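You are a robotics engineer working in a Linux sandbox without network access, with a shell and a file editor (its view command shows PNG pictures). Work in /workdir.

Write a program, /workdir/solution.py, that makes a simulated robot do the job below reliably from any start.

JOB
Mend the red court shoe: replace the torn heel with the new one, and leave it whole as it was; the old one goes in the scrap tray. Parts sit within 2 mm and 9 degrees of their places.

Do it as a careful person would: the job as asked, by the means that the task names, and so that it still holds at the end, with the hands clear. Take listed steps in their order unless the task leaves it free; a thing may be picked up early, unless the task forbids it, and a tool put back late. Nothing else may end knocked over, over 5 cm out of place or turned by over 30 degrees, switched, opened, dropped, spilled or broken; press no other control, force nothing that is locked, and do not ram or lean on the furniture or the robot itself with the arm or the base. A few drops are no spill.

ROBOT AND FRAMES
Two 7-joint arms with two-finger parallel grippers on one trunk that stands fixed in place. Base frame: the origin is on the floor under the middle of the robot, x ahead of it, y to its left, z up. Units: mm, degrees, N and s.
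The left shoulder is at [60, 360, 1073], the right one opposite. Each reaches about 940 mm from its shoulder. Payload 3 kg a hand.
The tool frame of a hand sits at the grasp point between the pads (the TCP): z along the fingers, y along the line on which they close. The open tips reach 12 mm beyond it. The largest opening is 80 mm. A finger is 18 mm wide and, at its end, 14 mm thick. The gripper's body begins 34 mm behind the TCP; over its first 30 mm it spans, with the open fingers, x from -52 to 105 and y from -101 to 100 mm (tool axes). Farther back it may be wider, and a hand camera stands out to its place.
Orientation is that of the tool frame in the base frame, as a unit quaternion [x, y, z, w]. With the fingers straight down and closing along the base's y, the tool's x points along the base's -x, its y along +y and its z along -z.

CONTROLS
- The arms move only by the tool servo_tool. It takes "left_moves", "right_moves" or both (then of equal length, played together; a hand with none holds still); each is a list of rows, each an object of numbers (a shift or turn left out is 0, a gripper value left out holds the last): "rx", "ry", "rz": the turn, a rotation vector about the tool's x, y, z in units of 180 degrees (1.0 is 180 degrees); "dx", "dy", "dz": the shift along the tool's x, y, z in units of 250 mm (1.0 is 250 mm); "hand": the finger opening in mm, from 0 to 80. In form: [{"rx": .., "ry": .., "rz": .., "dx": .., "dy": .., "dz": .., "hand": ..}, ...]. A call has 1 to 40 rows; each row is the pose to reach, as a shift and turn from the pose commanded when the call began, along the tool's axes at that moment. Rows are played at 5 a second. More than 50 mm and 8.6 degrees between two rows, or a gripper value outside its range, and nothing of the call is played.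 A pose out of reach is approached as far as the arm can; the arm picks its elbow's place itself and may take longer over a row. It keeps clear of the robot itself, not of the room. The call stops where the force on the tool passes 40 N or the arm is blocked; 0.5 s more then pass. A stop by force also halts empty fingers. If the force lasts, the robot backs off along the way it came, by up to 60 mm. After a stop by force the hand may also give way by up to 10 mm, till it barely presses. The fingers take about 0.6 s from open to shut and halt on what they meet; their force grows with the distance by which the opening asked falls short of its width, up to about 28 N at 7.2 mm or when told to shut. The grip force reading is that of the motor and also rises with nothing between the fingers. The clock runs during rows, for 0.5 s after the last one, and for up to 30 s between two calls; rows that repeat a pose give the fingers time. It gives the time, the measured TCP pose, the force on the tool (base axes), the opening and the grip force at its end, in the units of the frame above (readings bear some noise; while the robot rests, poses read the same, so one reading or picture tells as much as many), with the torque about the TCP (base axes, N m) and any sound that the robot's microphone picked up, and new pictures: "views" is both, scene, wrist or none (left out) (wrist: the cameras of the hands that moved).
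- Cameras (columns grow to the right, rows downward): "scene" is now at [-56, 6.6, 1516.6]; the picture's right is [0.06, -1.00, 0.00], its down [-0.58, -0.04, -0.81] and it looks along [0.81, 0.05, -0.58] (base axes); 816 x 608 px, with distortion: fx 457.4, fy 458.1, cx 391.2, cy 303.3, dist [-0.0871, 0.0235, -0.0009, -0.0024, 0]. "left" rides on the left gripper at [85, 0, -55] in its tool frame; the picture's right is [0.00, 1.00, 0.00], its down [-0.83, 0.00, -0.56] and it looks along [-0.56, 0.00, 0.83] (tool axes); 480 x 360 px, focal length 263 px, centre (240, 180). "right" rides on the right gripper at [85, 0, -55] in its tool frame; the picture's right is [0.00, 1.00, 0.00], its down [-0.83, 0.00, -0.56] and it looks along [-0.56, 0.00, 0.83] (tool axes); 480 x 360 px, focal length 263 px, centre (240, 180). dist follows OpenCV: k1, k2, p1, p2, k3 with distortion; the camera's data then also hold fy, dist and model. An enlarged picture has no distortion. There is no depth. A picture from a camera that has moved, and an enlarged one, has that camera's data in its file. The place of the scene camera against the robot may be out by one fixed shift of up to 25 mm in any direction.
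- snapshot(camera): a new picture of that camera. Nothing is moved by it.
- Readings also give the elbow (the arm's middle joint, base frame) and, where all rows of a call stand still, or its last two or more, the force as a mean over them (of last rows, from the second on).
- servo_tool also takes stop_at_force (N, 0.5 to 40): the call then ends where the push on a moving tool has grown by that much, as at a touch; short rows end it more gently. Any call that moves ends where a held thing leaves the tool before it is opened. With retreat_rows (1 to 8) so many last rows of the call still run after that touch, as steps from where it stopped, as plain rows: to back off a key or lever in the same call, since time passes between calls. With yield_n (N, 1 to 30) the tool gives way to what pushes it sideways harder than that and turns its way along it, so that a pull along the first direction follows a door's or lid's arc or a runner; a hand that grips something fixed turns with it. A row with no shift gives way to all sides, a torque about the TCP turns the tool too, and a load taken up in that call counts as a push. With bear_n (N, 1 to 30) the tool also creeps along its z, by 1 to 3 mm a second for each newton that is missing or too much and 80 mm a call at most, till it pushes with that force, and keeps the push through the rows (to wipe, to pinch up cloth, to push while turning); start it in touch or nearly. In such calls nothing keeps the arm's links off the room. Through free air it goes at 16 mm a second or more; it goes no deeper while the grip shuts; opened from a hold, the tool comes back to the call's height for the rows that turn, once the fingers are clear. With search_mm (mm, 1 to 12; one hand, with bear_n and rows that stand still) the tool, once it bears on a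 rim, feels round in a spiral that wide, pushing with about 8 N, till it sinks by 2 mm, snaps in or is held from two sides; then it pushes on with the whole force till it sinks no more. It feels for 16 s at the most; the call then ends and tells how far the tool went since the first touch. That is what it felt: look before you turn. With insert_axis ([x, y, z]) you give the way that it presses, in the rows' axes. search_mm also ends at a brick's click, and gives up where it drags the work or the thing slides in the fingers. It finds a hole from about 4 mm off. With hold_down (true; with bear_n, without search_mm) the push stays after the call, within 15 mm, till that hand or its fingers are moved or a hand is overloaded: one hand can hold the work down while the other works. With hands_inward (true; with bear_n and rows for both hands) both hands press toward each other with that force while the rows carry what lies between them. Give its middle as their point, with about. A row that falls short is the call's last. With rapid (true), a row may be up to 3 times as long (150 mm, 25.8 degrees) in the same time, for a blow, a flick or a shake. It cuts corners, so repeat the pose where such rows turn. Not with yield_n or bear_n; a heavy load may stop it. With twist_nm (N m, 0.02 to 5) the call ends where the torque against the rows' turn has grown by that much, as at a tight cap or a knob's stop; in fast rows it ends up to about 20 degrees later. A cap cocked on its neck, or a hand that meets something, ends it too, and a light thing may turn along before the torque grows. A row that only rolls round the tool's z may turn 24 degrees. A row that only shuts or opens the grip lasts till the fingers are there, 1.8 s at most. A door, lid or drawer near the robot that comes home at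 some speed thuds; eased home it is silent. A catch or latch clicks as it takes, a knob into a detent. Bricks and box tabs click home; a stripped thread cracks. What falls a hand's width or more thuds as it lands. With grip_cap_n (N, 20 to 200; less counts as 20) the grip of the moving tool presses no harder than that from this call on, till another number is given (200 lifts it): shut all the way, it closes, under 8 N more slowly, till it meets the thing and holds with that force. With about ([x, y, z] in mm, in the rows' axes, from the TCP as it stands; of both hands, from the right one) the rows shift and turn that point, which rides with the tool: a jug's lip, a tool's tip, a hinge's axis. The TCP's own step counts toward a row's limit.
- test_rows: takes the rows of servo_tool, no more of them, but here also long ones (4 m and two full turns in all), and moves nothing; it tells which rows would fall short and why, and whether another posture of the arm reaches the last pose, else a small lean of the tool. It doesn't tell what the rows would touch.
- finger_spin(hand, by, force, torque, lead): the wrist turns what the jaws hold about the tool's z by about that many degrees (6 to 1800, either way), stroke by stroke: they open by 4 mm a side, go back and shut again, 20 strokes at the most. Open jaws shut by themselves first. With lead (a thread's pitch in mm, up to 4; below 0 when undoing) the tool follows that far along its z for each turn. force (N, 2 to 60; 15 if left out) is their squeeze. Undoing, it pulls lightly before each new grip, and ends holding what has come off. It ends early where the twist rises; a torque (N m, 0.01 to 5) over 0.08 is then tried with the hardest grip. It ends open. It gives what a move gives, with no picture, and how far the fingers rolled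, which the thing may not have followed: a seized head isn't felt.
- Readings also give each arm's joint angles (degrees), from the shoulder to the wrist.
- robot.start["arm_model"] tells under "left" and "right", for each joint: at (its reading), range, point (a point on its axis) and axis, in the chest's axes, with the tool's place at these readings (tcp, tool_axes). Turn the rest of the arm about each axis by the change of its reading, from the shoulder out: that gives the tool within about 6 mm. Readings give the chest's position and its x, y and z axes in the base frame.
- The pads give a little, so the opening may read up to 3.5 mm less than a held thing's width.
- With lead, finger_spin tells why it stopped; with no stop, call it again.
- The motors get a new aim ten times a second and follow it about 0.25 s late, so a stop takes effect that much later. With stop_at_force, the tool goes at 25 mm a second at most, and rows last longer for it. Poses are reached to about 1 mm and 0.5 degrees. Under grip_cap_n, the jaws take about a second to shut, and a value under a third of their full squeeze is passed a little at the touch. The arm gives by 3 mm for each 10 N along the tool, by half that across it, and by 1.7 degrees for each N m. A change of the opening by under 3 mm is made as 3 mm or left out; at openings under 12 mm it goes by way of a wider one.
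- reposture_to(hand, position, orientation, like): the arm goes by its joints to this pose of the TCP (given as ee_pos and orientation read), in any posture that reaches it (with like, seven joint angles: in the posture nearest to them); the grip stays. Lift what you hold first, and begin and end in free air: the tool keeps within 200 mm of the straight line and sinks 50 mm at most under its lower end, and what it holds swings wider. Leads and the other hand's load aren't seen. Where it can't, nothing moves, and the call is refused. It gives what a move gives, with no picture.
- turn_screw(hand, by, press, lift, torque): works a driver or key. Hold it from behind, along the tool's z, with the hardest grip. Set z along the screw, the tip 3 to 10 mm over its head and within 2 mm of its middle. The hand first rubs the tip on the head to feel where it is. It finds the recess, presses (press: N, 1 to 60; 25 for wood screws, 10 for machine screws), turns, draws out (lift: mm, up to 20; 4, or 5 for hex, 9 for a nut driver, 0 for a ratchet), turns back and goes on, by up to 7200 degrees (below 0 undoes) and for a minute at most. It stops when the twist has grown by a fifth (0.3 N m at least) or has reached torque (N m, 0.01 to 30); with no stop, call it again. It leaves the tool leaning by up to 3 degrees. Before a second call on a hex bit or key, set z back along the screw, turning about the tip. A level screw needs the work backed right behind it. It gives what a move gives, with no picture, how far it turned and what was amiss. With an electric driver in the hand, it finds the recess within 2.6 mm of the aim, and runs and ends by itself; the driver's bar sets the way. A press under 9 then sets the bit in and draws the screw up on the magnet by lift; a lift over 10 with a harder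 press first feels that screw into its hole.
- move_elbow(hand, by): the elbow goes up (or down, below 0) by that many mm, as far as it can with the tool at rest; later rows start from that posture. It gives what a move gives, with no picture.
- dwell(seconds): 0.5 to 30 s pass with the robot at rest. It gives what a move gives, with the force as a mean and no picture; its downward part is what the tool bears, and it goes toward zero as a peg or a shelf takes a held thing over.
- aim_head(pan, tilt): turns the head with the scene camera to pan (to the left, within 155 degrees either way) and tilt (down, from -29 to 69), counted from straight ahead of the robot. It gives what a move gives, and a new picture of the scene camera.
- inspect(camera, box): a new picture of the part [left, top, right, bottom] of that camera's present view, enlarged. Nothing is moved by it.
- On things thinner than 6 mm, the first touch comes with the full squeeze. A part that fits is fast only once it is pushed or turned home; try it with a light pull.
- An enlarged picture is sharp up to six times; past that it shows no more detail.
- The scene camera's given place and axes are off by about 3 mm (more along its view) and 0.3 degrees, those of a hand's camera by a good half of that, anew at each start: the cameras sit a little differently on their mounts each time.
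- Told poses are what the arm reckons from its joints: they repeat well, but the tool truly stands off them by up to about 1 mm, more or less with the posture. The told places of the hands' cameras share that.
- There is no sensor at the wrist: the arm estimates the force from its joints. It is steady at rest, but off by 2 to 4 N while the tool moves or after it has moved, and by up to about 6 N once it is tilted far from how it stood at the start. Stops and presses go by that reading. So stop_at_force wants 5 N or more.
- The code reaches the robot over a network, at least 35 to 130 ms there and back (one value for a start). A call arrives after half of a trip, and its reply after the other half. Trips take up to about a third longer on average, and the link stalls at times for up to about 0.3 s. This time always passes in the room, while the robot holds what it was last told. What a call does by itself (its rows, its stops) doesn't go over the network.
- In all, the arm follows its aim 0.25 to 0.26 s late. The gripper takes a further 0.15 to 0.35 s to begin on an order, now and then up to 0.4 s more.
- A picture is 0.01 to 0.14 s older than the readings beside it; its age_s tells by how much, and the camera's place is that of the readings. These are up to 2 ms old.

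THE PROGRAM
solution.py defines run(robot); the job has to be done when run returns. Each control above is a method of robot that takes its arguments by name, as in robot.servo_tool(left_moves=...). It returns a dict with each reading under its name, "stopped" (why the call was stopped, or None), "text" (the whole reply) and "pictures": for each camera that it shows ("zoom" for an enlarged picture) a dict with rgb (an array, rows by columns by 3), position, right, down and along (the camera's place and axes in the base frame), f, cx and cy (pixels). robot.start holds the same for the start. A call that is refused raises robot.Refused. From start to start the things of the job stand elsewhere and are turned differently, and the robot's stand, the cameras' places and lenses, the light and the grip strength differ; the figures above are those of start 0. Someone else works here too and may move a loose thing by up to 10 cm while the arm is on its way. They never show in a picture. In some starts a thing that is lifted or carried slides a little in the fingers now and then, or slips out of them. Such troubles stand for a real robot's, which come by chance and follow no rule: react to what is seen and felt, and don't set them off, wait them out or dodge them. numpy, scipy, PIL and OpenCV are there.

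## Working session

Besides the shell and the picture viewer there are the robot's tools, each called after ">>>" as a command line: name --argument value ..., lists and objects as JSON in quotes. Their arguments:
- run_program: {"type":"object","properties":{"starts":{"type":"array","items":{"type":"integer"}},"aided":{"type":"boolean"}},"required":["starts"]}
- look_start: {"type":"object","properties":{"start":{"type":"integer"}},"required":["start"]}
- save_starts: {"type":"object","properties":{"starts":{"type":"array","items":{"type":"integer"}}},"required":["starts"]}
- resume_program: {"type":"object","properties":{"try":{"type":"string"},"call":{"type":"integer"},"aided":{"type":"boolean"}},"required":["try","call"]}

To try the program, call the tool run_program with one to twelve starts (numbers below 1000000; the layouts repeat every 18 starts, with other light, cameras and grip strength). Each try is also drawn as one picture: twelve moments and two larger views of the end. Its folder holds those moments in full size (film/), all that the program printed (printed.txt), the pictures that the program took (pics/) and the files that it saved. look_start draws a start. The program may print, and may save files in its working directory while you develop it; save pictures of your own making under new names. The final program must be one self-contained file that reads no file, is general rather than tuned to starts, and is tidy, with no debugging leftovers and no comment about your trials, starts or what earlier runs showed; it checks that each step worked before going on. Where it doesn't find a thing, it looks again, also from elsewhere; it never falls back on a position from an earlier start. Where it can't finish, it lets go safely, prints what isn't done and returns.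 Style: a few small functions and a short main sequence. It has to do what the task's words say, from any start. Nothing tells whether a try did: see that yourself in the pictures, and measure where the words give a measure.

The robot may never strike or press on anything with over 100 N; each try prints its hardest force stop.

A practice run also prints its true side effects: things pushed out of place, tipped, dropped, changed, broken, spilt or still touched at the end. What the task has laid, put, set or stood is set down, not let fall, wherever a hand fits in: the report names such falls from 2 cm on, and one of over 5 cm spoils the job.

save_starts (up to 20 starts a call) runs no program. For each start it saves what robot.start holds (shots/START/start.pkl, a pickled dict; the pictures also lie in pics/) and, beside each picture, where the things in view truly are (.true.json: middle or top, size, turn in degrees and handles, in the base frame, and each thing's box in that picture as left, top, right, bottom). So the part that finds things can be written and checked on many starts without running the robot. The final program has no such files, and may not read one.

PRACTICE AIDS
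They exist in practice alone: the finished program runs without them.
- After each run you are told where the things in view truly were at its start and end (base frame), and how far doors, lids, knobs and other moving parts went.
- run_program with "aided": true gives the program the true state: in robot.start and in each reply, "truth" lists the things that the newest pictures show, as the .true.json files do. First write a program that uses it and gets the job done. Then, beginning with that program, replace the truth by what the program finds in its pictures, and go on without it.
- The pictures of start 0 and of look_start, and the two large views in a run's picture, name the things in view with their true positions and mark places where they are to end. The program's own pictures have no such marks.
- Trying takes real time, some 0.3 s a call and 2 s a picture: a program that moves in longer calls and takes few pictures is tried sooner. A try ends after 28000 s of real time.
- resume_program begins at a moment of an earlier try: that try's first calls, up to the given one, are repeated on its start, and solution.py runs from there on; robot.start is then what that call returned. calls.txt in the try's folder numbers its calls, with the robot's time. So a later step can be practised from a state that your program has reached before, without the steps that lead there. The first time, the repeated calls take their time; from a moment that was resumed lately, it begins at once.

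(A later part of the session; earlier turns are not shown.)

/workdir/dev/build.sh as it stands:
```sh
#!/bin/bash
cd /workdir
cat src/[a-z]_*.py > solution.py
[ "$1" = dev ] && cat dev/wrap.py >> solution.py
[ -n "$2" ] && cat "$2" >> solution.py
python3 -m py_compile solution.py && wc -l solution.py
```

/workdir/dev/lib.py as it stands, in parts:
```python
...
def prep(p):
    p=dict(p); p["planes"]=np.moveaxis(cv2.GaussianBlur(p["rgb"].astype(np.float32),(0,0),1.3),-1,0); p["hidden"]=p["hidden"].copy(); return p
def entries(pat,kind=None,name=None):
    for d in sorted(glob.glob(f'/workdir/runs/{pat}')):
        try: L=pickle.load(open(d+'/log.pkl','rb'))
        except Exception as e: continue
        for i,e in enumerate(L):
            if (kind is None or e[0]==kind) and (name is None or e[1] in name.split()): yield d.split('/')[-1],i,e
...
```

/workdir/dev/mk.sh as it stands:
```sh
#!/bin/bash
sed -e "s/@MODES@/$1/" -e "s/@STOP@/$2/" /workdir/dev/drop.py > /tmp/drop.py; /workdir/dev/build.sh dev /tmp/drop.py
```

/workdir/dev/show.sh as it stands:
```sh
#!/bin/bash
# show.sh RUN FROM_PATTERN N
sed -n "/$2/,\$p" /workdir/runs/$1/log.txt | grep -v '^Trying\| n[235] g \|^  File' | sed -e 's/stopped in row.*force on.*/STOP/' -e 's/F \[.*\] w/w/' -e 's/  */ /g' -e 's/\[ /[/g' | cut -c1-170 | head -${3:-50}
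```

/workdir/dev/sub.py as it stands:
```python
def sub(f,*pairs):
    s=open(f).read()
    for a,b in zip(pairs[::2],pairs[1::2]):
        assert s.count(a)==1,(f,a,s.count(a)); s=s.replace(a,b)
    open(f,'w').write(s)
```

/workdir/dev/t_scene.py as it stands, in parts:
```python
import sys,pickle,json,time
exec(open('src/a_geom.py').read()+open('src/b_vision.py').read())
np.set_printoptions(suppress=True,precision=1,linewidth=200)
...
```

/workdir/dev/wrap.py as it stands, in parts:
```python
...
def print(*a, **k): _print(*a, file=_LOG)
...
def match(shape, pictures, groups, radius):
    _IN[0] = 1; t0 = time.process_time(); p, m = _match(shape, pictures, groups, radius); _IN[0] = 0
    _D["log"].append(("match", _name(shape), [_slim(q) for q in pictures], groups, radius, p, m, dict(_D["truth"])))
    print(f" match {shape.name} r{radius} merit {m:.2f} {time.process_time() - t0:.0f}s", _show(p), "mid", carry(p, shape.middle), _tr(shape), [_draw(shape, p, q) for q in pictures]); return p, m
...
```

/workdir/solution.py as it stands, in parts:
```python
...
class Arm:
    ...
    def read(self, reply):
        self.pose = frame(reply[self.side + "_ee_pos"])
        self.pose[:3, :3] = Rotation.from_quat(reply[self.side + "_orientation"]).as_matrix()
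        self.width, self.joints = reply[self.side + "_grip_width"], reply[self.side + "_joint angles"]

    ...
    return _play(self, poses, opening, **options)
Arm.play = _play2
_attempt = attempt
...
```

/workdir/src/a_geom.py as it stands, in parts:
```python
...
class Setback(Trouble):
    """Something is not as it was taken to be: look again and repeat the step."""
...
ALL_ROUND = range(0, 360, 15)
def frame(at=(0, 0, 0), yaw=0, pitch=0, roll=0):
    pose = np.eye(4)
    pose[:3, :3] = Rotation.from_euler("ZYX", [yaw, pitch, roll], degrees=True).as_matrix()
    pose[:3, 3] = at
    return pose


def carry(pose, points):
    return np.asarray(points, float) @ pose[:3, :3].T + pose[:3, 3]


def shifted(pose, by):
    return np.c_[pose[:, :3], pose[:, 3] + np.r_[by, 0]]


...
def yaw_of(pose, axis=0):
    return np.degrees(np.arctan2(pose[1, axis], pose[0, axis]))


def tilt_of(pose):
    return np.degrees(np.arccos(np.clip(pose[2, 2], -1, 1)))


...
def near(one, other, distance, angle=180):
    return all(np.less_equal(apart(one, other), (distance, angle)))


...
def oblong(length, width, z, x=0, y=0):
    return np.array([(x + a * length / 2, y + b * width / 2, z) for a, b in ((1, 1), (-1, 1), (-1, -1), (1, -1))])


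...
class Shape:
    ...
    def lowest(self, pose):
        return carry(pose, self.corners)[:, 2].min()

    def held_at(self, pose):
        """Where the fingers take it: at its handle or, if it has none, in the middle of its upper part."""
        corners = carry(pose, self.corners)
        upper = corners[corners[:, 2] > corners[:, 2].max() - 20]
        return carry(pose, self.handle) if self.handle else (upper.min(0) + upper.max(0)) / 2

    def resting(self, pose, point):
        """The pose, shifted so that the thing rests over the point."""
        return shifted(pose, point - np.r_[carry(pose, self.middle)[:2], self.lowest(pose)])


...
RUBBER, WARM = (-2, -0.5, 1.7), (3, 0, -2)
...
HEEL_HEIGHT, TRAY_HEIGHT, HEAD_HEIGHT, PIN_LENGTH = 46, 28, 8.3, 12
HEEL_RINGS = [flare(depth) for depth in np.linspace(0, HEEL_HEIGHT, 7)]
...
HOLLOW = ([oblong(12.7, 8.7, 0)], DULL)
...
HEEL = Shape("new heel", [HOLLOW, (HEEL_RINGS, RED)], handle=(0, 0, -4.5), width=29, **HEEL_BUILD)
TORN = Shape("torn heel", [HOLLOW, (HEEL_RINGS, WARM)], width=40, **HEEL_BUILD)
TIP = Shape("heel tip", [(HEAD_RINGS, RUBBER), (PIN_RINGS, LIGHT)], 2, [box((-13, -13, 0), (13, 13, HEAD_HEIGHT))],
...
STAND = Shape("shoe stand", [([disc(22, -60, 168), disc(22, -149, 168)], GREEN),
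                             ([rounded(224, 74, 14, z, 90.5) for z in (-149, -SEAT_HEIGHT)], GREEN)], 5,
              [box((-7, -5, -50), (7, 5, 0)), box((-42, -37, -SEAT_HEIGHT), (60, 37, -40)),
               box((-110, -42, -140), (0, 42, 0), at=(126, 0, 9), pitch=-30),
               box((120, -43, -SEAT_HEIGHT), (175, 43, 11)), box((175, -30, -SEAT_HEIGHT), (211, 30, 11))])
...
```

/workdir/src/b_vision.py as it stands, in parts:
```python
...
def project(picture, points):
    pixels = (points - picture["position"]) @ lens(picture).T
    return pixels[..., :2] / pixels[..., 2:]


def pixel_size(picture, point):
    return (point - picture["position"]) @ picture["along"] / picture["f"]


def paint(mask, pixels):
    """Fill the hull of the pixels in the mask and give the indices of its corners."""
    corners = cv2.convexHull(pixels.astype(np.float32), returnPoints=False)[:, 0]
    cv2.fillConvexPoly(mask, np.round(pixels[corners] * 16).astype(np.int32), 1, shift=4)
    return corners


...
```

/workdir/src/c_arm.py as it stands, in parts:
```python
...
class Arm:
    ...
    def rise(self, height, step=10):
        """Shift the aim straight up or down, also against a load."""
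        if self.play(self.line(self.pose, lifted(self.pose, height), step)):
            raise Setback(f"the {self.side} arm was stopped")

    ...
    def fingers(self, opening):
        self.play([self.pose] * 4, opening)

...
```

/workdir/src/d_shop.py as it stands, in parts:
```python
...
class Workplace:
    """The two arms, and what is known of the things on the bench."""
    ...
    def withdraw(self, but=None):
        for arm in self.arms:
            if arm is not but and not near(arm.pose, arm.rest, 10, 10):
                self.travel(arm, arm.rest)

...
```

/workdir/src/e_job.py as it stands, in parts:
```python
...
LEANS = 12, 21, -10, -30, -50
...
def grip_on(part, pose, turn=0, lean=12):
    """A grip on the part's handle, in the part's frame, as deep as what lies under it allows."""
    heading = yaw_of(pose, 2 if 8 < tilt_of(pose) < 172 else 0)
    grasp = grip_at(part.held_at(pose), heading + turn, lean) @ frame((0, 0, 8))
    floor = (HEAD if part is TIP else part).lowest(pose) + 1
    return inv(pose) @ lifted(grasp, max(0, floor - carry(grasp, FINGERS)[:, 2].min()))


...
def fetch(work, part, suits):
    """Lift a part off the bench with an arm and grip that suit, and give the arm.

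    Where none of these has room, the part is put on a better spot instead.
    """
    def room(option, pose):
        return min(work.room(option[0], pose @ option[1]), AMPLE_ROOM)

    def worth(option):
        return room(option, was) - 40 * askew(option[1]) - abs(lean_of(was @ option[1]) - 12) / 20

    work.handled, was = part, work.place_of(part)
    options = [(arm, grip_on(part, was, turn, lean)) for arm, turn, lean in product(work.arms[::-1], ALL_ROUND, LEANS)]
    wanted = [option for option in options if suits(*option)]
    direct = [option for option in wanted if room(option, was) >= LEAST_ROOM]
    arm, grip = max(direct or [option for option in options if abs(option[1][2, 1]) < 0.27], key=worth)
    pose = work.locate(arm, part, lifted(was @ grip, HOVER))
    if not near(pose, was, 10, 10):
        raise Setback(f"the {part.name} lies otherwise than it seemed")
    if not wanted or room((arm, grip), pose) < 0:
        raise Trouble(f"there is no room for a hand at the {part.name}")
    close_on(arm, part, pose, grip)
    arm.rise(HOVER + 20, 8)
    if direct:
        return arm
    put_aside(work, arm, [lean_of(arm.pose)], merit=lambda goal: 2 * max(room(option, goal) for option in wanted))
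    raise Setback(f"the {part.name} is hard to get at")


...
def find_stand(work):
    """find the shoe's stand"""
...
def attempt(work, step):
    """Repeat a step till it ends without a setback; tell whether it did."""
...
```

```bash
cd /workdir; ls runs/034_start1 runs/034_start1/film | head -60; cat runs/034_start1/printed.txt; tail -5 runs/034_start1/calls.txt; for s in 4 5 2; do echo "#### $s"; dev/show.sh 034_start$s 'DROP' 200 | grep -v 'r100' | head -50; done
```

```text
runs/034_start1:
calls.txt
film
film.png
fit01.jpg
fit02.jpg
fit03.jpg
fit04.jpg
fit05.jpg
fit06.jpg
fit07.jpg
fit08.jpg
fit09.jpg
fit10.jpg
fit11.jpg
fit12.jpg
fit13.jpg
fit14.jpg
fit15.jpg
fit16.jpg
fit17.jpg
fit18.jpg
fit19.jpg
fit20.jpg
log.pkl
log.txt
pics
printed.txt
solution.py

runs/034_start1/film:
00_0s.png
01_7s.png
02_19s.png
03_37s.png
04_48s.png
05_60s.png
06_74s.png
07_87s.png
08_100s.png
09_118s.png
10_132s.png
11_139s.png
69 135.9 s servo_tool
70 137.5 s servo_tool
71 137.5 s inspect
72 139.1 s servo_tool
73 139.1 s inspect
#### 4
 DROP at [672. -284.9 992.7] ypr [90.4 -11.8 -0.1]
 #43 t85 r n4 g [671.9 -285. 992.6] w 44.1 ['heard: thud']
 #43 t85 HELD torn heel [30.7 -54.8 115.9 107. -29.4] hand z 993
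 !! Setback the torn heel slipped out of the right hand
== scrap_torn_heel #46 t91
== close_on #47 t93 right turn 0 lean 12 world 90 12
 #49 t97 r n13 g6 [710.6 -177.6 1005.1] w 79.8 
 !! Setback the fingers did not get hold of the torn heel
== scrap_torn_heel #52 t104
 match torn heel r30 merit 0.47 0s [746.4 -301.6 865.5] ypr [60.1 -8.8 106.3] mid [727.1 -290.8 872. ] truth@75 [727. -291. 873.] y61 t107 [22, 23]
 !! Setback the torn heel lies otherwise than it seemed
== scrap_torn_heel #75 t146
 match torn heel r30 merit 0.28 0s [690.5 -291.1 867.2] ypr [90.7 12.2 -114. ] mid [711.5 -288.2 876.2] truth@79 [727. -291. 873.] y61 t107 [24, 25]
 !! Setback the torn heel lies otherwise than it seemed
== scrap_torn_heel #79 t153
 match torn heel r30 merit 0.55 0s [746.4 -302.1 866.8] ypr [62. -6.6 106.3] mid [726.9 -291.8 873.3] truth@83 [727. -291. 873.] y61 t107 [26, 27]
 !! Setback the torn heel lies otherwise than it seemed
== scrap_torn_heel #83 t161
 match torn heel r30 merit 0.28 0s [747.2 -301.9 864.4] ypr [61.3 -7.8 106.4] mid [727.7 -291.4 870.9] truth@88 [727. -291. 873.] y61 t107 [28, 29]
== close_on #88 t174 right turn -139 lean 77 world -41 -30
 #90 t179 r n12 g6 [720.9 -287.2 901. ] w 79.6 
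 MOVED torn heel @90 [727.0, -291.0, 873.0] y61.0 -> @91 [678.0, -276.0, 873.0] y-2.0 t107
 !! Setback the fingers did not get hold of the torn heel
== scrap_torn_heel #93 t185
 match torn heel r30 merit 0.13 1s [747.9 -261.4 866.8] ypr [-84.6 67.4 -178.6] mid [749.4 -282.9 875. ] truth@98 [678. -276. 873.] y-2 t107 [30, 31]
 !! Setback the torn heel is not where it was
== scrap_torn_heel #98 t197
 match torn heel r30 merit 0.28 0s [659.1 -232. 868.8] ypr [89.9 -74.8 -147.5] mid [671.4 -250.6 874.6] truth@115 [678. -276. 873.] y-2 t107 [38, 39]
 !! Setback the torn heel lies otherwise than it seemed
== scrap_torn_heel #115 t227
 match torn heel r30 merit 0.14 0s [646.4 -242.4 862. ] ypr [-17.6 54.1 -175. ] mid [663.9 -250.1 874.9] truth@120 [678. -276. 873.] y-2 t107 [40, 41]
 !! Setback the torn heel is not where it was
== scrap_torn_heel #120 t240
 match torn heel r30 merit 0.26 0s [659.5 -231.8 867. ] ypr [95.2 -73.1 -154.1] mid [671.3 -250.4 873.8] truth@137 [678. -276. 873.] y-2 t107 [48, 49]
 !! Setback the torn heel lies otherwise than it seemed
== scrap_torn_heel #137 t269
 match torn heel r30 merit 0.14 0s [703.2 -238.7 863.9] ypr [-58.7 -1.5 -120.3] mid [686.5 -249.4 875.5] truth@142 [678. -276. 873.] y-2 t107 [50, 51]
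 !! Setback the torn heel is not where it was
== scrap_torn_heel #142 t281
 match torn heel r30 merit 0.26 0s [677.8 -296.7 866.3] ypr [80.4 55. 170.2] mid [677.1 -277.4 878.6] truth@159 [678. -276. 873.] y-2 t107 [58, 59]
 !! Setback the torn heel lies otherwise than it seemed
== scrap_torn_heel #159 t311
 match torn heel r30 merit 0.18 0s [674.3 -291.3 860.9] ypr [2. 3. 111.6] mid [674.7 -269.8 869.3] truth@164 [678. -276. 873.] y-2 t107 [60, 61]
 !! Setback the torn heel is not where it was
== scrap_torn_heel #164 t323
 match torn heel r30 merit 0.24 0s [658.8 -233. 868.1] ypr [95. -73.9 -152.5] mid [671. -251.4 874.5] truth@181 [678. -276. 873.] y-2 t107 [68, 69]
 !! Setback the torn heel lies otherwise than it seemed
== scrap_torn_heel #181 t354
 match torn heel r30 merit 0.17 0s [650.9 -244.2 880.1] ypr [-8.3 83.2 -173.1] mid [673. -250.3 882. ] truth@186 [678. -276. 873.] y-2 t107 [70, 71]
 !! Setback the torn heel is not where it was
#### 5
 DROP at [590.6 -298.7 1027.8] ypr [90.2 -12. -0.2]
 #43 t87 r n4 g [590.6 -298.6 1027.9] w 44.3 ['heard: thud']
 #43 t87 HELD torn heel [40.8 -90.9 150. 108. 6.8] hand z 1028
 #44 t89 HELD torn heel [42.7 -90.9 149.6 107. 6.8] hand z 1028
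 !! Setback the torn heel slipped out of the right hand
== scrap_torn_heel #46 t93
== close_on #47 t96 right turn 0 lean 12 world 91 12
 #49 t100 r n13 g6 [710.7 -177.2 1004.4] w 80.0 
 !! Setback the fingers did not get hold of the torn heel
== scrap_torn_heel #52 t107
 match torn heel r30 merit 0.13 0s [654.9 -310.3 874.1] ypr [12.9 78.6 -172.1] mid [677.5 -308.4 877.9] truth@76 [682. -309. 873.] y97 t107 [23, 24]
 !! Setback the torn heel is not where it was
== scrap_torn_heel #76 t157
 !! Trouble the torn heel is not to be seen
FAILED
calls 95 time 196.9
#### 2
 DROP at [644.2 -156. 1058.5] ypr [89.6 -12.1 0.3]
 #41 t82 r n4 g [644.3 -155.8 1058.4] w 44.8 ['heard: thud, thud, thud']
 #41 t82 HELD torn heel [440.4 -48.8 957.1 125. -130.6] hand z 1058
 #42 t84 HELD torn heel [433.9 -45.9 969.8 107. -128.6] hand z 1058
 !! Setback the torn heel slipped out of the right hand
== scrap_torn_heel #44 t88
== close_on #45 t90 right turn 0 lean 12 world 89 12
 #47 t94 r n13 g6 [711.5 -77. 1003.6] w 80.0 
 !! Setback the fingers did not get hold of the torn heel
== scrap_torn_heel #50 t100
 match torn heel r30 merit 0.85 0s [614.3 81.6 896.1] ypr [123.5 0. 0. ] mid [613.9 82.2 873.1] truth@73 [684. -377. 19.] y-39 t107 [22, 23]
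 !! Setback the torn heel lies otherwise than it seemed
== scrap_torn_heel #73 t142
 match torn heel r30 merit 0.86 0s [614.2 81.5 896.1] ypr [123.6 -0. 0. ] mid [613.8 82.1 873.1] truth@77 [684. -377. 19.] y-39 t107 [24, 25]
 !! Trouble there is no room for a hand at the torn heel
FAILED
calls 77 time 146.8
```

```bash
cd /workdir; for s in 6 9; do echo "#### $s"; dev/show.sh 034_start$s 'DROP' 200 | grep -v 'r100' | head -30; done; grep -l "torn heel slipped" runs/0[0-3]*/log.txt
```

```text
#### 6
 DROP at [710.1 -190.8 981.8] ypr [90.1 -12. -0. ]
 #43 t84 r n4 g [710.2 -190.8 982.1] w 44.7 
 #43 t84 HELD torn heel [21.1 0.9 103. 0. -1. ] hand z 982
 !! Setback the torn heel slipped out of the right hand
== scrap_torn_heel #46 t90
== close_on #47 t92 right turn 0 lean 12 world 92 12
 #49 t96 r n13 g6 [761. -76.6 1003.6] w 79.5 
 !! Setback the fingers did not get hold of the torn heel
== scrap_torn_heel #52 t103
 match torn heel r30 merit 0.49 0s [709.8 -190.2 900. ] ypr [89.3 0. -0. ] mid [709.8 -189.5 877. ] truth@75 [709. -190. 877.] y89 t0 [22, 23]
 !! Setback the torn heel lies otherwise than it seemed
== scrap_torn_heel #75 t145
 match torn heel r30 merit 0.53 0s [709.6 -190.2 899.8] ypr [90.5 0. 0. ] mid [709.6 -189.5 876.8] truth@79 [709. -190. 877.] y89 t0 [24, 25]
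== close_on #79 t149 right turn 0 lean 12 world 90 12
 #81 t154 r n13 g6 [709.9 -190.3 896.1] w 80.1 
 #83 t159 HELD torn heel [3.4 0.5 19.1 0. -2.4] hand z 961
 match scrap tray r30 merit 0.56 0s [712.1 -185.5 877.6] ypr [9. 0. -0.] mid [712.1 -185.5 863.6] truth@87 [713. -185. 864.] y-81 t0 [26, 27]
== set_down #87 t162 [712.2 -186.4 899.8] ypr [90. -0.3 0.2]
 #89 t168 r n24 g6 [712.4 -186.3 896.6] w 31.2 STOP
 match torn heel r30 merit 0.52 0s [711.4 -185.4 899.6] ypr [86.1 -0. 0. ] mid [711.4 -184.7 876.6] truth@95 [712. -186. 877.] y88 t0 [28, 29]
The shoe is mended.
calls 95 time 175.0
#### 9
 DROP at [629.5 -139.4 982.2] ypr [90. -12. -0.2]
 #43 t84 r n4 g [629.4 -139.3 982.4] w 44.7 
 #43 t84 HELD torn heel [20.7 -0.3 103.4 0. -0. ] hand z 982
 !! Setback the torn heel slipped out of the right hand
== scrap_torn_heel #46 t90
== close_on #47 t92 right turn 0 lean 12 world 90 12
 #49 t97 r n13 g6 [711.2 -27.3 1004.2] w 79.6 
 !! Setback the fingers did not get hold of the torn heel
== scrap_torn_heel #52 t103
 MOVED torn heel @57 [630.0, -138.0, 877.0] y90.0 -> @58 [606.0, -119.0, 877.0] y89.0 t0
 match torn heel r30 merit 0.34 1s [605.9 -118.2 899. ] ypr [90.2 0. 0. ] mid [605.9 -117.5 876. ] truth@61 [606. -119. 877.] y89 t0 [16, 17]
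 !! Setback the torn heel lies otherwise than it seemed
== scrap_torn_heel #61 t118
 match torn heel r30 merit 0.45 1s [606.4 -118.3 898.8] ypr [92.4 -0. 0. ] mid [606.3 -117.6 875.8] truth@65 [606. -119. 877.] y89 t0 [18, 19]
== close_on #65 t123 right turn 0 lean 12 world 92 12
 #67 t128 r n13 g6 [606.3 -118.6 895.8] w 79.8 
 #69 t132 HELD torn heel [4.6 0.4 18.2 0. -3.4] hand z 961
 match scrap tray r30 merit 0.56 0s [637.2 -130.3 877.4] ypr [179.1 0. 0. ] mid [637.2 -130.3 863.4] truth@73 [637. -130. 864.] y-91 t0 [20, 21]
== set_down #73 t136 [637.2 -130.9 899.5] ypr [90. 0.3 0. ]
 #75 t142 r n24 g6 [637.8 -130.7 895.9] w 31.2 STOP
 match torn heel r30 merit 0.59 0s [638. -131.3 899.3] ypr [89.5 0. 0. ] mid [638. -130.6 876.3] truth@81 [638. -131. 877.] y87 t0 [22, 23]
The shoe is mended.
calls 81 time 149.0
runs/020_start31/log.txt
runs/028_start41/log.txt
runs/028_start45/log.txt
runs/028_start51/log.txt
runs/033_start60/log.txt
runs/033_start67/log.txt
runs/034_start0/log.txt
runs/034_start1/log.txt
runs/034_start2/log.txt
runs/034_start3/log.txt
runs/034_start4/log.txt
runs/034_start5/log.txt
runs/034_start6/log.txt
runs/034_start9/log.txt
```

View /workdir/runs/034_start1/film.png

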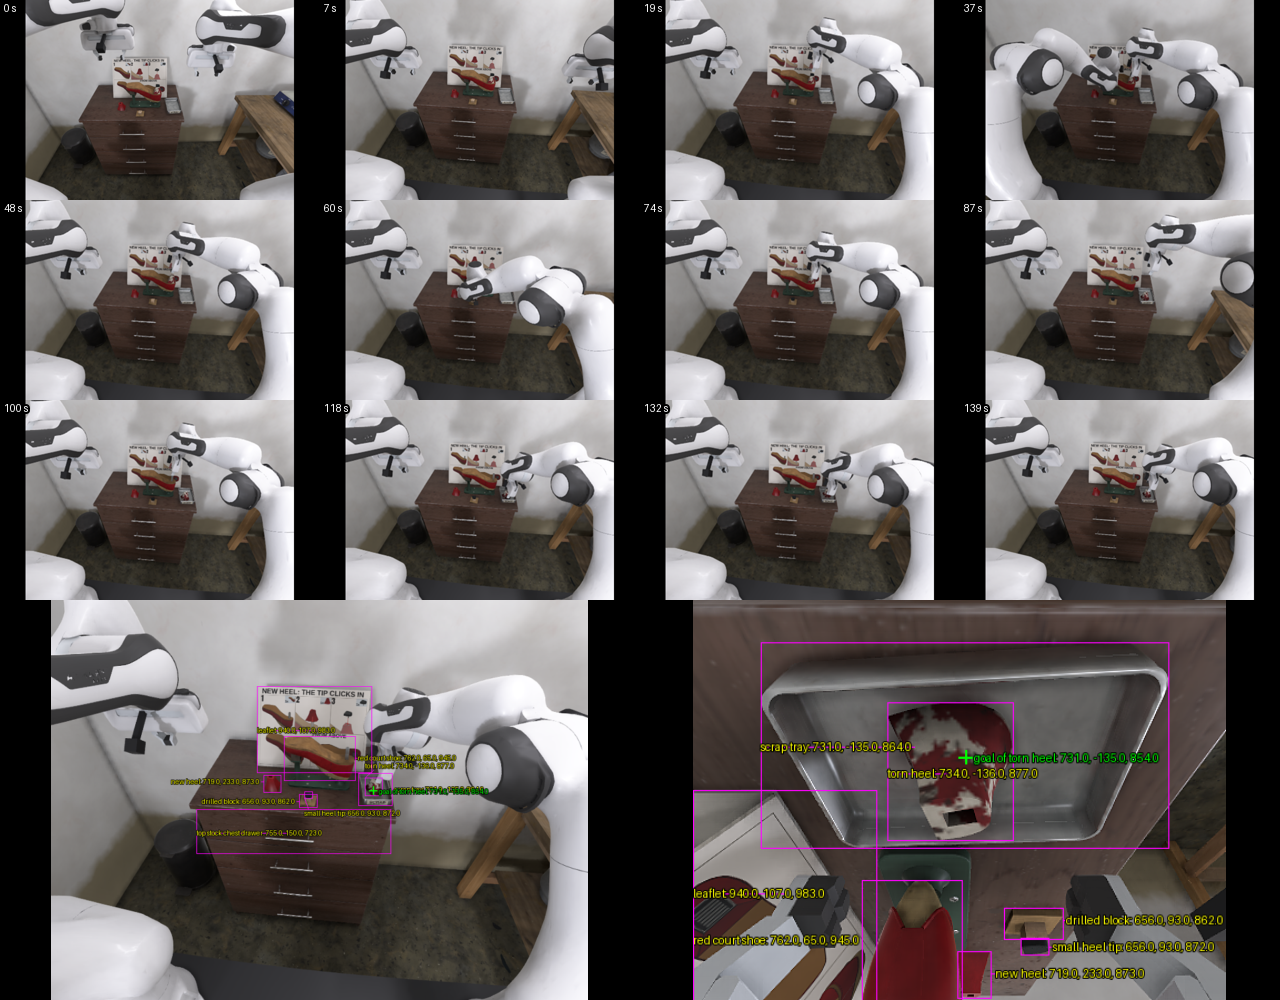

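```bash
cd /workdir; for r in 020_start31 028_start41 028_start45 028_start51 033_start60 033_start67; do echo "## $r"; grep -B6 -A3 -m1 "torn heel slipped" runs/$r/log.txt | grep -v '^Trying' | sed -e 's/stopped in row.*force on.*/STOP/' -e 's/F \[.*\] w/w/' -e 's/  */ /g' | cut -c1-150 | grep -v ' match\| refine'; done; echo; for f in $(grep -l "heel slipped\|tip slipped" runs/0{2[0-9],33}_*/log.txt); do grep -B2 -m2 "!! .*\(new heel\|tip\) slipped" $f | grep HELD | sed "s|^|$f |" | cut -c6-130; done
```

```text
## 020_start31
== close_on #50 t84 right turn 0 lean 12 world 92 12
 #51 t86 r n2 g [ 711.3 -78.5 1029.5] w 57.6 
 #52 t90 r n12 g6 [ 710.7 -78.5 1008.4] w 57.6 
 #53 t92 r n5 g [ 710.8 -78.1 1008.4] w 28.8 
 #54 t94 r n10 g [ 710.2 -77.9 1072.9] w 0.0 stopped in row 10 (right hand): the held thing left the tool; the comm 
 #54 t94 HELD torn heel [16.3 -0.6 87.4 0. -0.3] hand z 1073
 !! Setback the torn heel slipped out of the right hand
== scrap_torn_heel #54 t94
== close_on #58 t97 right turn 0 lean 12 world 93 12
## 028_start41
 #47 t85 HELD torn heel [ 5.2 -0.2 21.8 0. 0.1] hand z 1072
 DROP at [ 656.4 -230.7 1065.3] ypr [ 89.9 -12. -0.2]
 #49 t89 r n4 g [ 656.4 -230.6 1065.2] w 43.8 ['heard: thud, thud, thud']
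 #49 t89 HELD torn heel [ -25.3 358.6 1058.7 77. -17.9] hand z 1065
 #50 t91 r n5 g [ 656.4 -230.6 1065.2] w 0.0 
 #50 t91 HELD torn heel [ -38.8 368.6 1076.9 107. -88.9] hand z 1065
 !! Setback the torn heel slipped out of the right hand
== scrap_torn_heel #50 t91
== close_on #51 t93 right turn 0 lean 12 world 90 12
## 028_start45
 #44 t85 r n5 g [ 711.6 -27.4 1007.7] w 29.4 
 #45 t88 HELD torn heel [ 3.9 0.4 23. 0. -0.2] hand z 1073
 DROP at [ 690.2 -45.4 1071. ] ypr [ 90.2 -12.3 -0. ]
 #47 t91 r n4 g [ 690.3 -45.3 1070.7] w 43.5 
 #47 t91 HELD torn heel [145.7 99.7 163.3 143. -55.2] hand z 1071
 #48 t93 r n5 g [ 690.3 -45.3 1070.7] w 0.0 
 !! Setback the torn heel slipped out of the right hand
== scrap_torn_heel #48 t93
== close_on #49 t95 right turn 0 lean 12 world 90 12
## 028_start51
 #47 t86 r n5 g [ 761.6 -76.1 1008. ] w 29.8 
 #48 t90 HELD torn heel [ 5.1 0.1 22.9 0. 0.1] hand z 1074
 DROP at [ 743.7 -94.2 1070.8] ypr [ 89.9 -12.1 -0.1]
 #50 t93 r n4 g [ 743.7 -94.1 1070.8] w 43.7 
 #50 t93 HELD torn heel [119.6 7.8 176.7 109. 79.1] hand z 1071
 #51 t95 r n5 g [ 743.8 -94.1 1070.8] w 0.0 
 !! Setback the torn heel slipped out of the right hand
== scrap_torn_heel #51 t95
== close_on #52 t96 right turn 0 lean 12 world 90 12
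## 033_start60
 #42 t78 r n2 g [ 761. -77.7 1029. ] w 58.1 
 #43 t81 r n13 g6 [ 760.8 -77.5 1007. ] w 58.1 
 #44 t83 r n5 g [ 761.3 -77.2 1006.8] w 29.8 
 #45 t84 r n13 g [ 761.1 -77.2 1029.4] w 0.0 stopped in row 5 (right hand): the held thing left the tool; the comma 
 #45 t84 HELD torn heel [ 8.3 1. 44.7 0. -0.4] hand z 1029
 #46 t86 r n5 g [ 761.2 -77.3 1029.5] w 58.2 
 !! Setback the torn heel slipped out of the right hand
== scrap_torn_heel #47 t88
== close_on #48 t89 right turn 0 lean 12 world 90 12
## 033_start67
 #45 t82 r n12 g6 [ 711.6 -77.8 1007.3] w 57.7 
 #46 t84 r n5 g [ 711.6 -77.8 1007.4] w 29.4 
 #47 t88 HELD torn heel [ 3.3 0.3 23.3 0. -0.2] hand z 1074
 #48 t90 r n10 g [ 604.4 -188.9 1051.8] w 0.0 stopped in row 8 (right hand): the held thing left the tool; the comma ['heard: thud']
 #48 t90 HELD torn heel [ 55.7 -21.5 169.8 108. 141.8] hand z 1052
 #49 t92 r n5 g [ 604.4 -188.7 1051.9] w 57.5 
 !! Setback the torn heel slipped out of the right hand
== scrap_torn_heel #50 t94
== close_on #51 t96 right turn 0 lean 12 world 90 12

028_start37/log.txt    #94 t198 HELD heel tip [ 13.1  14.9 184.6  44.  103.8] hand z 1041
028_start44/log.txt    #57 t114 HELD new heel [ 23.9  40.2 113.1   0.   99.3] hand z 989
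028_start46/log.txt    #27 t51 HELD heel tip [-165.4  -35.2  203.    50.    15. ] hand z 1025
028_start47/log.txt    #97 t195 HELD heel tip [ -12.3    5.3  112.2  152.  -176.9] hand z 1083
028_start48/log.txt    #71 t143 HELD new heel [ 70.2  -0.5 191.7   0.   -0. ] hand z 1077
028_start49/log.txt    #67 t121 HELD new heel [ 419.1 -261.7 1026.7  107.   -83. ] hand z 1111
028_start50/log.txt    #28 t53 HELD heel tip [15.3  5.3 97.  43.  10.9] hand z 955
028_start51/log.txt    #96 t182 HELD new heel [103.5 -17.1 177.9   5.  121.8] hand z 1078
```

```bash
cd /workdir; cat dev/sub.py; cp -r src dev/src_v3; python3 - <<'E'
exec(open('dev/sub.py').read())
sub('src/a_geom.py','''        """Where the fingers take it: at its handle or, if it has none, in the middle of its upper part."""
        corners = carry(pose, self.corners)
        upper = corners[corners[:, 2] > corners[:, 2].max() - 20]
        return carry(pose, self.handle) if self.handle else (upper.min(0) + upper.max(0)) / 2
''','''        if self is TORN and tilt_of(pose) > 45:
            return carry(pose, (0, 0, 2 - HEEL_HEIGHT)) + (0, 0, 6)
        return carry(pose, self.handle)
''','''[HOLLOW, (HEEL_RINGS, WARM)], width=40,''','''[HOLLOW, (HEEL_RINGS, WARM)], handle=(0, 0, -4.5), width=40,''')
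sub('src/e_job.py','''    if not near(pose, was, 10, 10):
''','''    if part is TORN:
        turn, lean = next((t, l) for t, l in product(ALL_ROUND, LEANS) if near(grip_on(part, was, t, l), grip, 0.01, 0.01))
        planned, grip = was @ grip, grip_on(part, pose, turn, lean)
        if not near(pose @ grip, planned, 10, 15):
            raise Setback(f"the {part.name} lies otherwise than it seemed")
    elif not near(pose, was, 10, 10):
''')
E
dev/mk.sh "" scrap_torn_heel; sed -i 's/^Arm.play = _play2/pass/' solution.py
```

```text
def sub(f,*pairs):
    s=open(f).read()
    for a,b in zip(pairs[::2],pairs[1::2]):
        assert s.count(a)==1,(f,a,s.count(a)); s=s.replace(a,b)
    open(f,'w').write(s)
1087 solution.py
```

>>> run_program --starts '[67]' --aided true

```text
start 67: the program ran to its end; ended at 106 s after 59 calls; force stops 0; side effects: none; picture: runs/035_start67/film.png
truly, at the start (base frame, mm): new heel middle [627.0, 203.0, 873.0], turned 150.0 degrees; small heel tip middle [711.0, -76.0, 1006.0], turned 90.0 degrees; torn heel middle [711.0, -76.0, 984.0], turned 90.0 degrees; scrap tray top [675.0, -190.0, 854.0], turned -87.0 degrees; scrap tray middle [675.0, -190.0, 864.0], turned -87.0 degrees; red court shoe middle [712.0, 15.0, 945.0], turned 90.0 degrees
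truly, at the end (base frame, mm): new heel middle [627.0, 203.0, 873.0], turned 150.0 degrees; small heel tip middle [615.0, 39.0, 872.0], turned 15.0 degrees; torn heel middle [675.0, -190.0, 877.0], turned 90.0 degrees; scrap tray top [675.0, -190.0, 854.0], turned -87.0 degrees; scrap tray middle [675.0, -190.0, 864.0], turned -87.0 degrees; red court shoe middle [712.0, 15.0, 945.0], turned 90.0 degrees; drilled block middle [614.0, 39.0, 862.0], turned -104.0 degrees; leaflet middle [871.0, -4.0, 983.0], turned -89.0 degrees; top stock chest drawer middle [705.0, 100.0, 723.0], slid to 0.0 (shut 0.0, open 343.0)
truly, parts that move: top stock chest drawer slides from 0 (shut) to 343 (open) mm: 0 at the start, 0 to 0 on the way, 0 at the end; second stock chest drawer slides from 0 (shut) to 343 (open) mm: 0 at the start, 0 to 0 on the way, 0 at the end
```

```bash
cd /workdir; sed -n 45,52p runs/033_start67/calls.txt; cat > dev/x6.py <<'E'

def _custom(robot):
    work = Workplace(robot); work.right.fingers(60); work.right.rise(60)
    find_stand(work)
    seat = frame((711, -76.5, 1007.5), 90)
    work.scene_error = (work.seat - seat)[:3, 3]
    work.places = {shape: shifted(pose, -work.scene_error) for shape, pose in work.places.items()}
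    work.places.update({STAND: seat}); work.places.pop(TORN); work.unconfirmed = []
    print("The shoe is mended." if attempt(work, scrap_torn_heel) else "FAILED"); work.withdraw()
E
dev/build.sh dev dev/x6.py
```

```text
45 82.3 s servo_tool
46 84.4 s servo_tool
47 87.6 s servo_tool
48 89.8 s servo_tool
49 92.0 s servo_tool
50 93.7 s servo_tool
51 96.1 s servo_tool
52 97.2 s servo_tool
1068 solution.py
```

>>> resume_program --try "033_start67" --call 48 --aided true

```text
start 67: the program ran to its end; ended at 262 s after 95 calls; force stops 0; side effects: none; picture: runs/036_start67/film.png
truly, at the start (base frame, mm): new heel middle [627.0, 203.0, 873.0], turned 150.0 degrees; small heel tip middle [711.0, -76.0, 1006.0], turned 90.0 degrees; torn heel middle [711.0, -76.0, 984.0], turned 90.0 degrees; scrap tray top [675.0, -190.0, 854.0], turned -87.0 degrees; scrap tray middle [675.0, -190.0, 864.0], turned -87.0 degrees; red court shoe middle [712.0, 15.0, 945.0], turned 90.0 degrees
truly, at the end (base frame, mm): new heel middle [627.0, 203.0, 873.0], turned 150.0 degrees; small heel tip middle [614.0, 40.0, 872.0], turned 15.0 degrees; torn heel middle [686.0, -190.0, 874.0], turned 115.0 degrees; scrap tray top [680.0, -194.0, 854.0], turned -87.0 degrees; scrap tray middle [680.0, -194.0, 864.0], turned -87.0 degrees
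truly, parts that move: top stock chest drawer slides from 0 (shut) to 343 (open) mm: 0 at the start, 0 to 0 on the way, 0 at the end; second stock chest drawer slides from 0 (shut) to 343 (open) mm: 0 at the start, 0 to 0 on the way, 0 at the end
```

```bash
cd /workdir; dev/show.sh 036_start67 'scrap_torn' 200 | head -60
```

```text
== scrap_torn_heel #25 t127
 match torn heel r100 merit 0.23 2s [617.5 -165.3 862.9] ypr [-96.3 3.8 115.1] mid [638.1 -168.9 872.6] truth@28 [627. -209. 874.] y-108 t107 [19]
 match torn heel r100 merit 0.17 1s [615.8 -163.8 862.9] ypr [-93.5 7.9 124.6] mid [634.5 -167.4 875.8] truth@30 [627. -209. 874.] y-108 t107 [20]
 match torn heel r100 merit 0.02 1s [651.6 -26.3 862.9] ypr [136.8 5. 115. ] mid [636.2 -40.4 872.5] truth@32 [627. -209. 874.] y-108 t107 [21]
 match torn heel r100 merit 0.06 1s [567.5 88.8 862.5] ypr [99.8 -66.3 152.1] mid [560. 69. 871.4] truth@34 [627. -209. 874.] y-108 t107 [22]
 match torn heel r100 merit 0.15 1s [631.9 -207.8 896.5] ypr [-175.7 -0. 0. ] mid [631.2 -207.8 873.5] truth@36 [627. -209. 874.] y-108 t107 [23]
 match torn heel r100 merit 0.10 1s [655.7 4. 863.9] ypr [166.8 47.4 134.8] mid [639.9 -9.1 874.4] truth@38 [627. -209. 874.] y-108 t107 [24]
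 match torn heel r100 merit 0.15 1s [652.7 15.9 862.5] ypr [-5.5 -51.3 -163.8] mid [635.4 11.1 876.9] truth@41 [627. -209. 874.] y-108 t107 [25]
 match torn heel r100 merit 0.08 1s [613.3 393.9 862.9] ypr [-179.2 -2.5 -114. ] mid [612.7 414.9 872.3] truth@43 [627. -209. 874.] y-108 t107 [26]
 match torn heel r30 merit 0.12 0s [611.6 -199.4 917.8] ypr [-30.4 -0. -0. ] mid [612.2 -199.8 894.8] truth@48 [627. -209. 874.] y-108 t107 [27, 28]
 !! Setback the torn heel is not where it was
== scrap_torn_heel #48 t173
 match torn heel r100 merit 0.09 2s [640.9 0.8 862.9] ypr [96.8 -0.2 112.9] mid [619.7 -1. 871.9] truth@51 [627. -209. 874.] y-108 t107 [29]
 match torn heel r100 merit 0.04 1s [672.6 -231. 896.5] ypr [-170. 0. -0.] mid [671.9 -231.2 873.5] truth@53 [627. -209. 874.] y-108 t107 [30]
 match torn heel r100 merit 0.03 1s [623.9 4.9 896.5] ypr [-59.6 -0. -0. ] mid [624.2 4.2 873.5] truth@55 [627. -209. 874.] y-108 t107 [31]
 match torn heel r100 merit 0.07 1s [557.4 68.9 862.5] ypr [81.1 -40.1 157.7] mid [546.8 57.3 879.3] truth@57 [627. -209. 874.] y-108 t107 [32]
 match torn heel r100 merit 0.21 1s [653.1 -210.2 863.9] ypr [-168.7 60. -169. ] mid [632.7 -209.8 874.6] truth@59 [627. -209. 874.] y-108 t107 [33]
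 match torn heel r100 merit 0.12 1s [654.7 5. 863.9] ypr [170. 46.6 132.7] mid [640.1 -9.6 874.1] truth@61 [627. -209. 874.] y-108 t107 [34]
 match torn heel r100 merit 0.14 1s [652.7 16. 862.5] ypr [-5.2 -50.9 -163.4] mid [635.5 11. 877. ] truth@64 [627. -209. 874.] y-108 t107 [35]
 match torn heel r100 merit 0.07 1s [623. 433.9 862.9] ypr [-162.8 -24.9 132.5] mid [633.7 419.5 877.3] truth@66 [627. -209. 874.] y-108 t107 [36]
 match torn heel r30 merit 0.23 0s [618.6 -229.2 866.4] ypr [-106.5 -73.5 178. ] mid [625.6 -208.5 873.7] truth@71 [627. -209. 874.] y-108 t107 [37, 38]
 !! Setback the torn heel lies otherwise than it seemed
== scrap_torn_heel #71 t220
 match torn heel r30 merit 0.34 0s [620.5 -227.4 864.7] ypr [-110. -69.1 -178.4] mid [627.2 -207.3 873.6] truth@75 [627. -209. 874.] y-108 t107 [39, 40]
== close_on #75 t226 right turn 179 lean -99 world 72 12
 #77 t231 r n13 g6 [633.6 -189.4 891.5] w 79.6 
 #79 t236 HELD torn heel [25.2 -2.1 13.4 107. 176.1] hand z 956
 #82 t243 HELD torn heel [26.2 -3.5 12.6 107. 176.8] hand z 979
 match scrap tray r30 merit 0.41 0s [680.1 -194.5 877.3] ypr [2.9 -0. 0. ] mid [680.1 -194.5 863.3] truth@83 [680. -194. 864.] y-87 t0 [41, 42]
== set_down #83 t243 [674.7 -173.9 865.1] ypr [103. -69. -178.4]
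 #85 t250 r n24 g6 [684.8 -212.7 892.5] w 54.6 STOP
 MOVED torn heel @85 [675.0, -191.0, 874.0] y101.0 -> @86 [686.0, -190.0, 874.0] y115.0 t107
 match torn heel r30 merit 0.29 0s [677.4 -171.4 866.2] ypr [24.2 -1.7 -115. ] mid [686.4 -190.3 876. ] truth@91 [686. -190. 874.] y115 t107 [43, 44]
The shoe is mended.
calls 92 time 261.6
```

```bash
cd /workdir; cat dev/lib.py; python3 - <<'E'
import cv2,numpy as np
ims=[cv2.resize(cv2.imread(f'runs/036_start67/fit{n}.jpg'),(480,360)) for n in (19,20,23,27,28,33,37,39,43)]
cv2.imwrite('pics/m.png',np.vstack([np.hstack(ims[i:i+3]) for i in (0,3,6)]))
E
```

```text
import pickle,glob,sys,time
import numpy as np, cv2
np.set_printoptions(suppress=True,precision=1,linewidth=200)
for _f in sorted(glob.glob('/workdir/src/[a-z]_*.py')): exec(open(_f).read())
def prep(p):
    p=dict(p); p["planes"]=np.moveaxis(cv2.GaussianBlur(p["rgb"].astype(np.float32),(0,0),1.3),-1,0); p["hidden"]=p["hidden"].copy(); return p
def entries(pat,kind=None,name=None):
    for d in sorted(glob.glob(f'/workdir/runs/{pat}')):
        try: L=pickle.load(open(d+'/log.pkl','rb'))
        except Exception as e: continue
        for i,e in enumerate(L):
            if (kind is None or e[0]==kind) and (name is None or e[1] in name.split()): yield d.split('/')[-1],i,e
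def draw(shape,pose,pic,txt=''):
    im=np.ascontiguousarray(pic["rgb"]).copy(); im[pic["hidden"]>0,2]=160
    pts=outline(shape,pose,pic,pic["hidden"],shape.grain/2)[0]
    for u in project(pic,carry(pose,pts)) if len(pts) else (): cv2.circle(im,tuple(np.round(u*16).astype(int)),14,(0,255,0),-1,shift=4)
    cv2.putText(im,txt,(4,16),0,.55,(255,255,0),1); return im
def sheet(ims,c=3,w=480):
    ims=[cv2.resize(i,(w,w*3//4),interpolation=cv2.INTER_AREA) for i in ims]
    while len(ims)%c: ims.append(np.zeros_like(ims[0]))
    cv2.imwrite('/workdir/pics/m.png',np.vstack([np.hstack(ims[i:i+c]) for i in range(0,len(ims),c)])[...,::-1])
def ypr(p): return Rotation.from_matrix(p[:3,:3]).as_euler('ZYX',degrees=True)
import json
def load_pic(path):
    j=json.load(open(path+'.json')); j=j.get('camera',j) if isinstance(j.get('camera'),dict) else j
    p=dict(rgb=cv2.imread(path+'.png')[...,::-1].copy(),**{k:np.array(j[k],float) for k in("position","right","down","along")},f=j['f'],cx=j['cx']-.5,cy=j['cy']-.5)
    p['hidden']=np.zeros(p['rgb'].shape[:2],np.uint8); return prep(p)
```

View /workdir/pics/m.png

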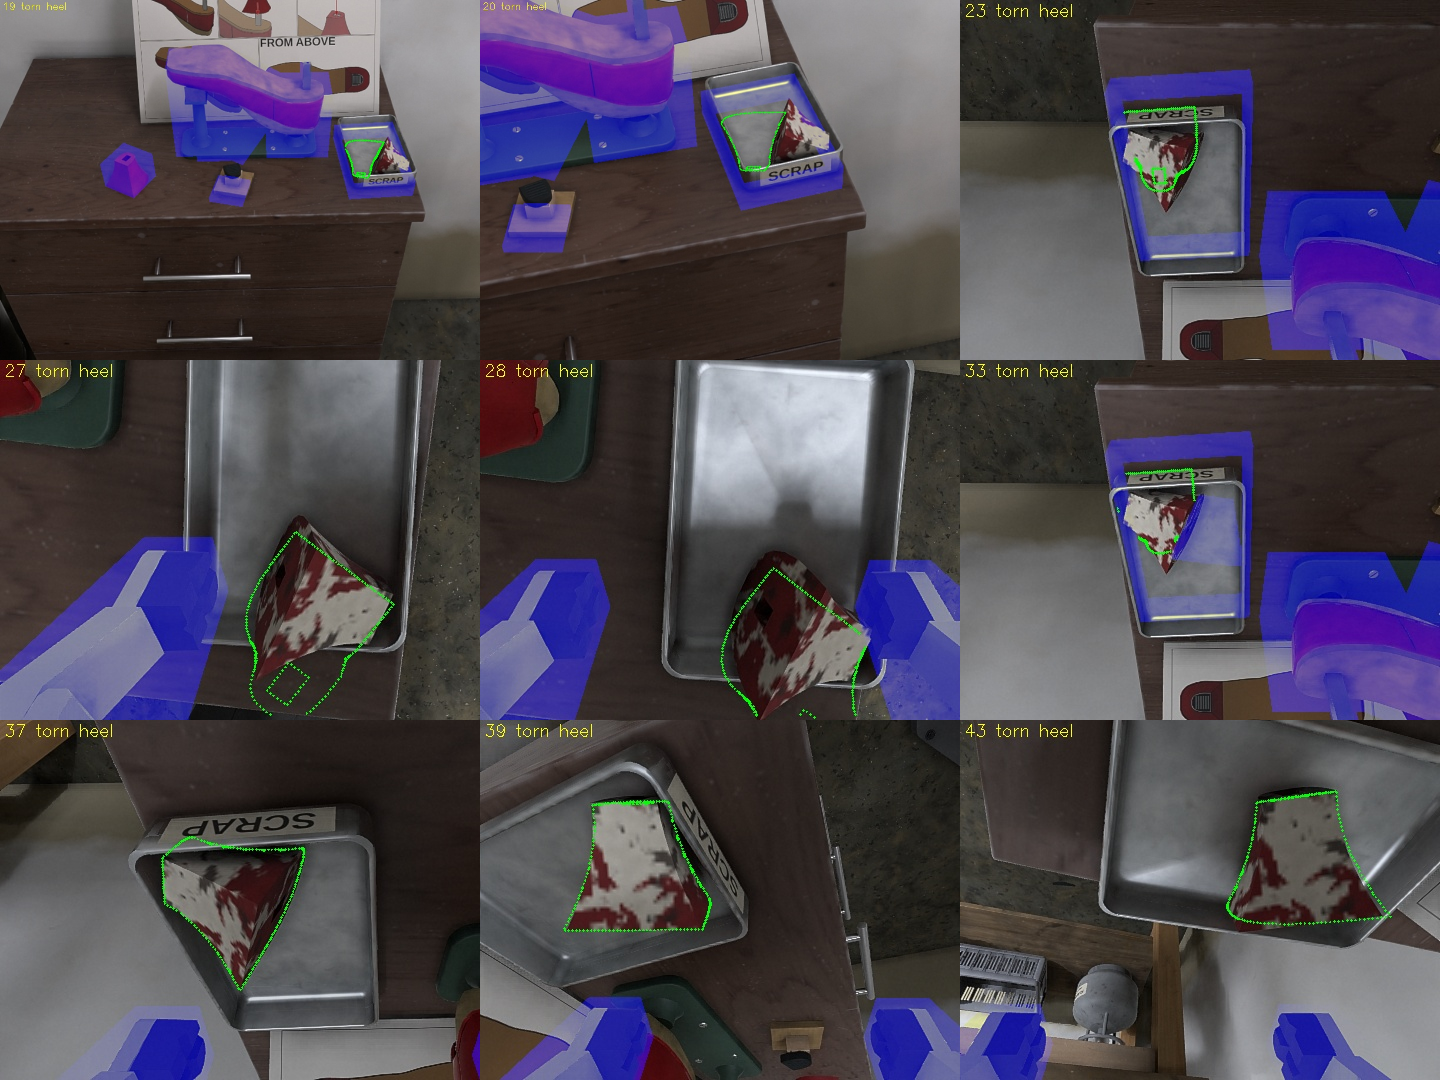

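```bash
cd /workdir; cat > dev/t_torn.py <<'E'
exec(open('/workdir/dev/lib.py').read())
from scipy.ndimage import maximum_filter
E=[(d,i,e) for pat in ('034_*','036_*','037_*','038_*') for d,i,e in entries(pat,'match','TORN')]
def groups_for(e,rolls,lift=0):
    g=e[3]; extra=[g[0]] if e[4]==30 else []; base=g[1] if e[4]==30 else g[0]
    out=list(extra)
    for tilt in (0,108):
        for roll in (rolls if tilt else (0,)):
            out.append([TORN.resting(frame(yaw=yaw_of(b),pitch=tilt)@frame(yaw=roll),np.r_[carry(b,TORN.middle)[:2],TORN.lowest(b)+lift]) for b in base])
    return out
def run(name,rolls=(0,90,180,270),unmask=False,red=0,tint=WARM,thr=.7,lift=0):
    TORN.layers[1]=(HEEL_RINGS,tint); res={30:[],100:[]}
    for d,i,e in E:
        T=e[7].get('torn heel'); c=np.array(T['centre'])
        if c[2]<800: continue
        pics=[prep(p) for p in e[2]]
        u=project(pics[0],c); h,w=pics[0]['hidden'].shape
        vis=20<u[0]<w-20 and 20<u[1]<h-20
        G=groups_for(e,rolls,lift)
        inr=min(np.abs(carry(g,TORN.middle)-c)[:2].max() for g in G[-1])<e[4]
        for p in pics:
            if unmask and e[4]==100:
                t=e[7]['scrap tray']; m=np.zeros_like(p['hidden']); P=frame(np.array(t['centre'])+(0,0,14),t['yaw']+90)
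                pts=carry(P,np.r_[oblong(165,115,5),oblong(165,115,-33)])
                if ((pts-p['position'])@p['along']>10).all(): paint(m,project(p,pts)); p['hidden'][m>0]=0
            if red:
                lg=np.log(p['planes']+12); r=(lg[0]-lg[1]>thr)&(p['hidden']==0)
                p['far']=~maximum_filter(r,int(2*red/pixel_size(p,np.mean(G[-1],0)[:3,3])))
                p['hidden']|=p['far']
        pose,m=match(TORN,pics,G,e[4]); err=norm(carry(pose,TORN.middle)-c)
        ok=err<(9 if e[4]==30 else 18) and (tilt_of(pose)>45)==(T['tilt']>45)
        res[e[4]].append((vis and inr,ok,m,d,i))
    for r,v in res.items():
        good=[m for a,ok,m,*_ in v if ok]; bad=sorted([m for a,ok,m,*_ in v if not ok])
        print(f"{name:22s} r{r} visible {sum(a for a,*_ in v)} ok {len(good)} (>.2: {sum(m>.2 for m in good)}, >.3: {sum(m>.3 for m in good)}) med {np.median(good):.2f} | bad>.14 {sum(m>.14 for m in bad)} >.2 {sum(m>.2 for m in bad)} top {np.round(bad[-4:],2).tolist()}",flush=True)
    return res
if __name__=='__main__':
    R8=range(0,360,45)
    for a in sys.argv[1:]: eval(f'run({a!r},{a})')
E
(time python3 dev/t_torn.py 'red=0' 'unmask=1,rolls=R8' > /tmp/a.txt) 2>&1 | grep real & python3 dev/t_torn.py 'unmask=1,red=15' 'unmask=1,red=15,rolls=R8' > /tmp/b.txt; wait; cat /tmp/a.txt /tmp/b.txt
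```

```text
Still running in the background as job /tmp/bash_jobs.1000/bda9aba39186 (pid 8784).
```

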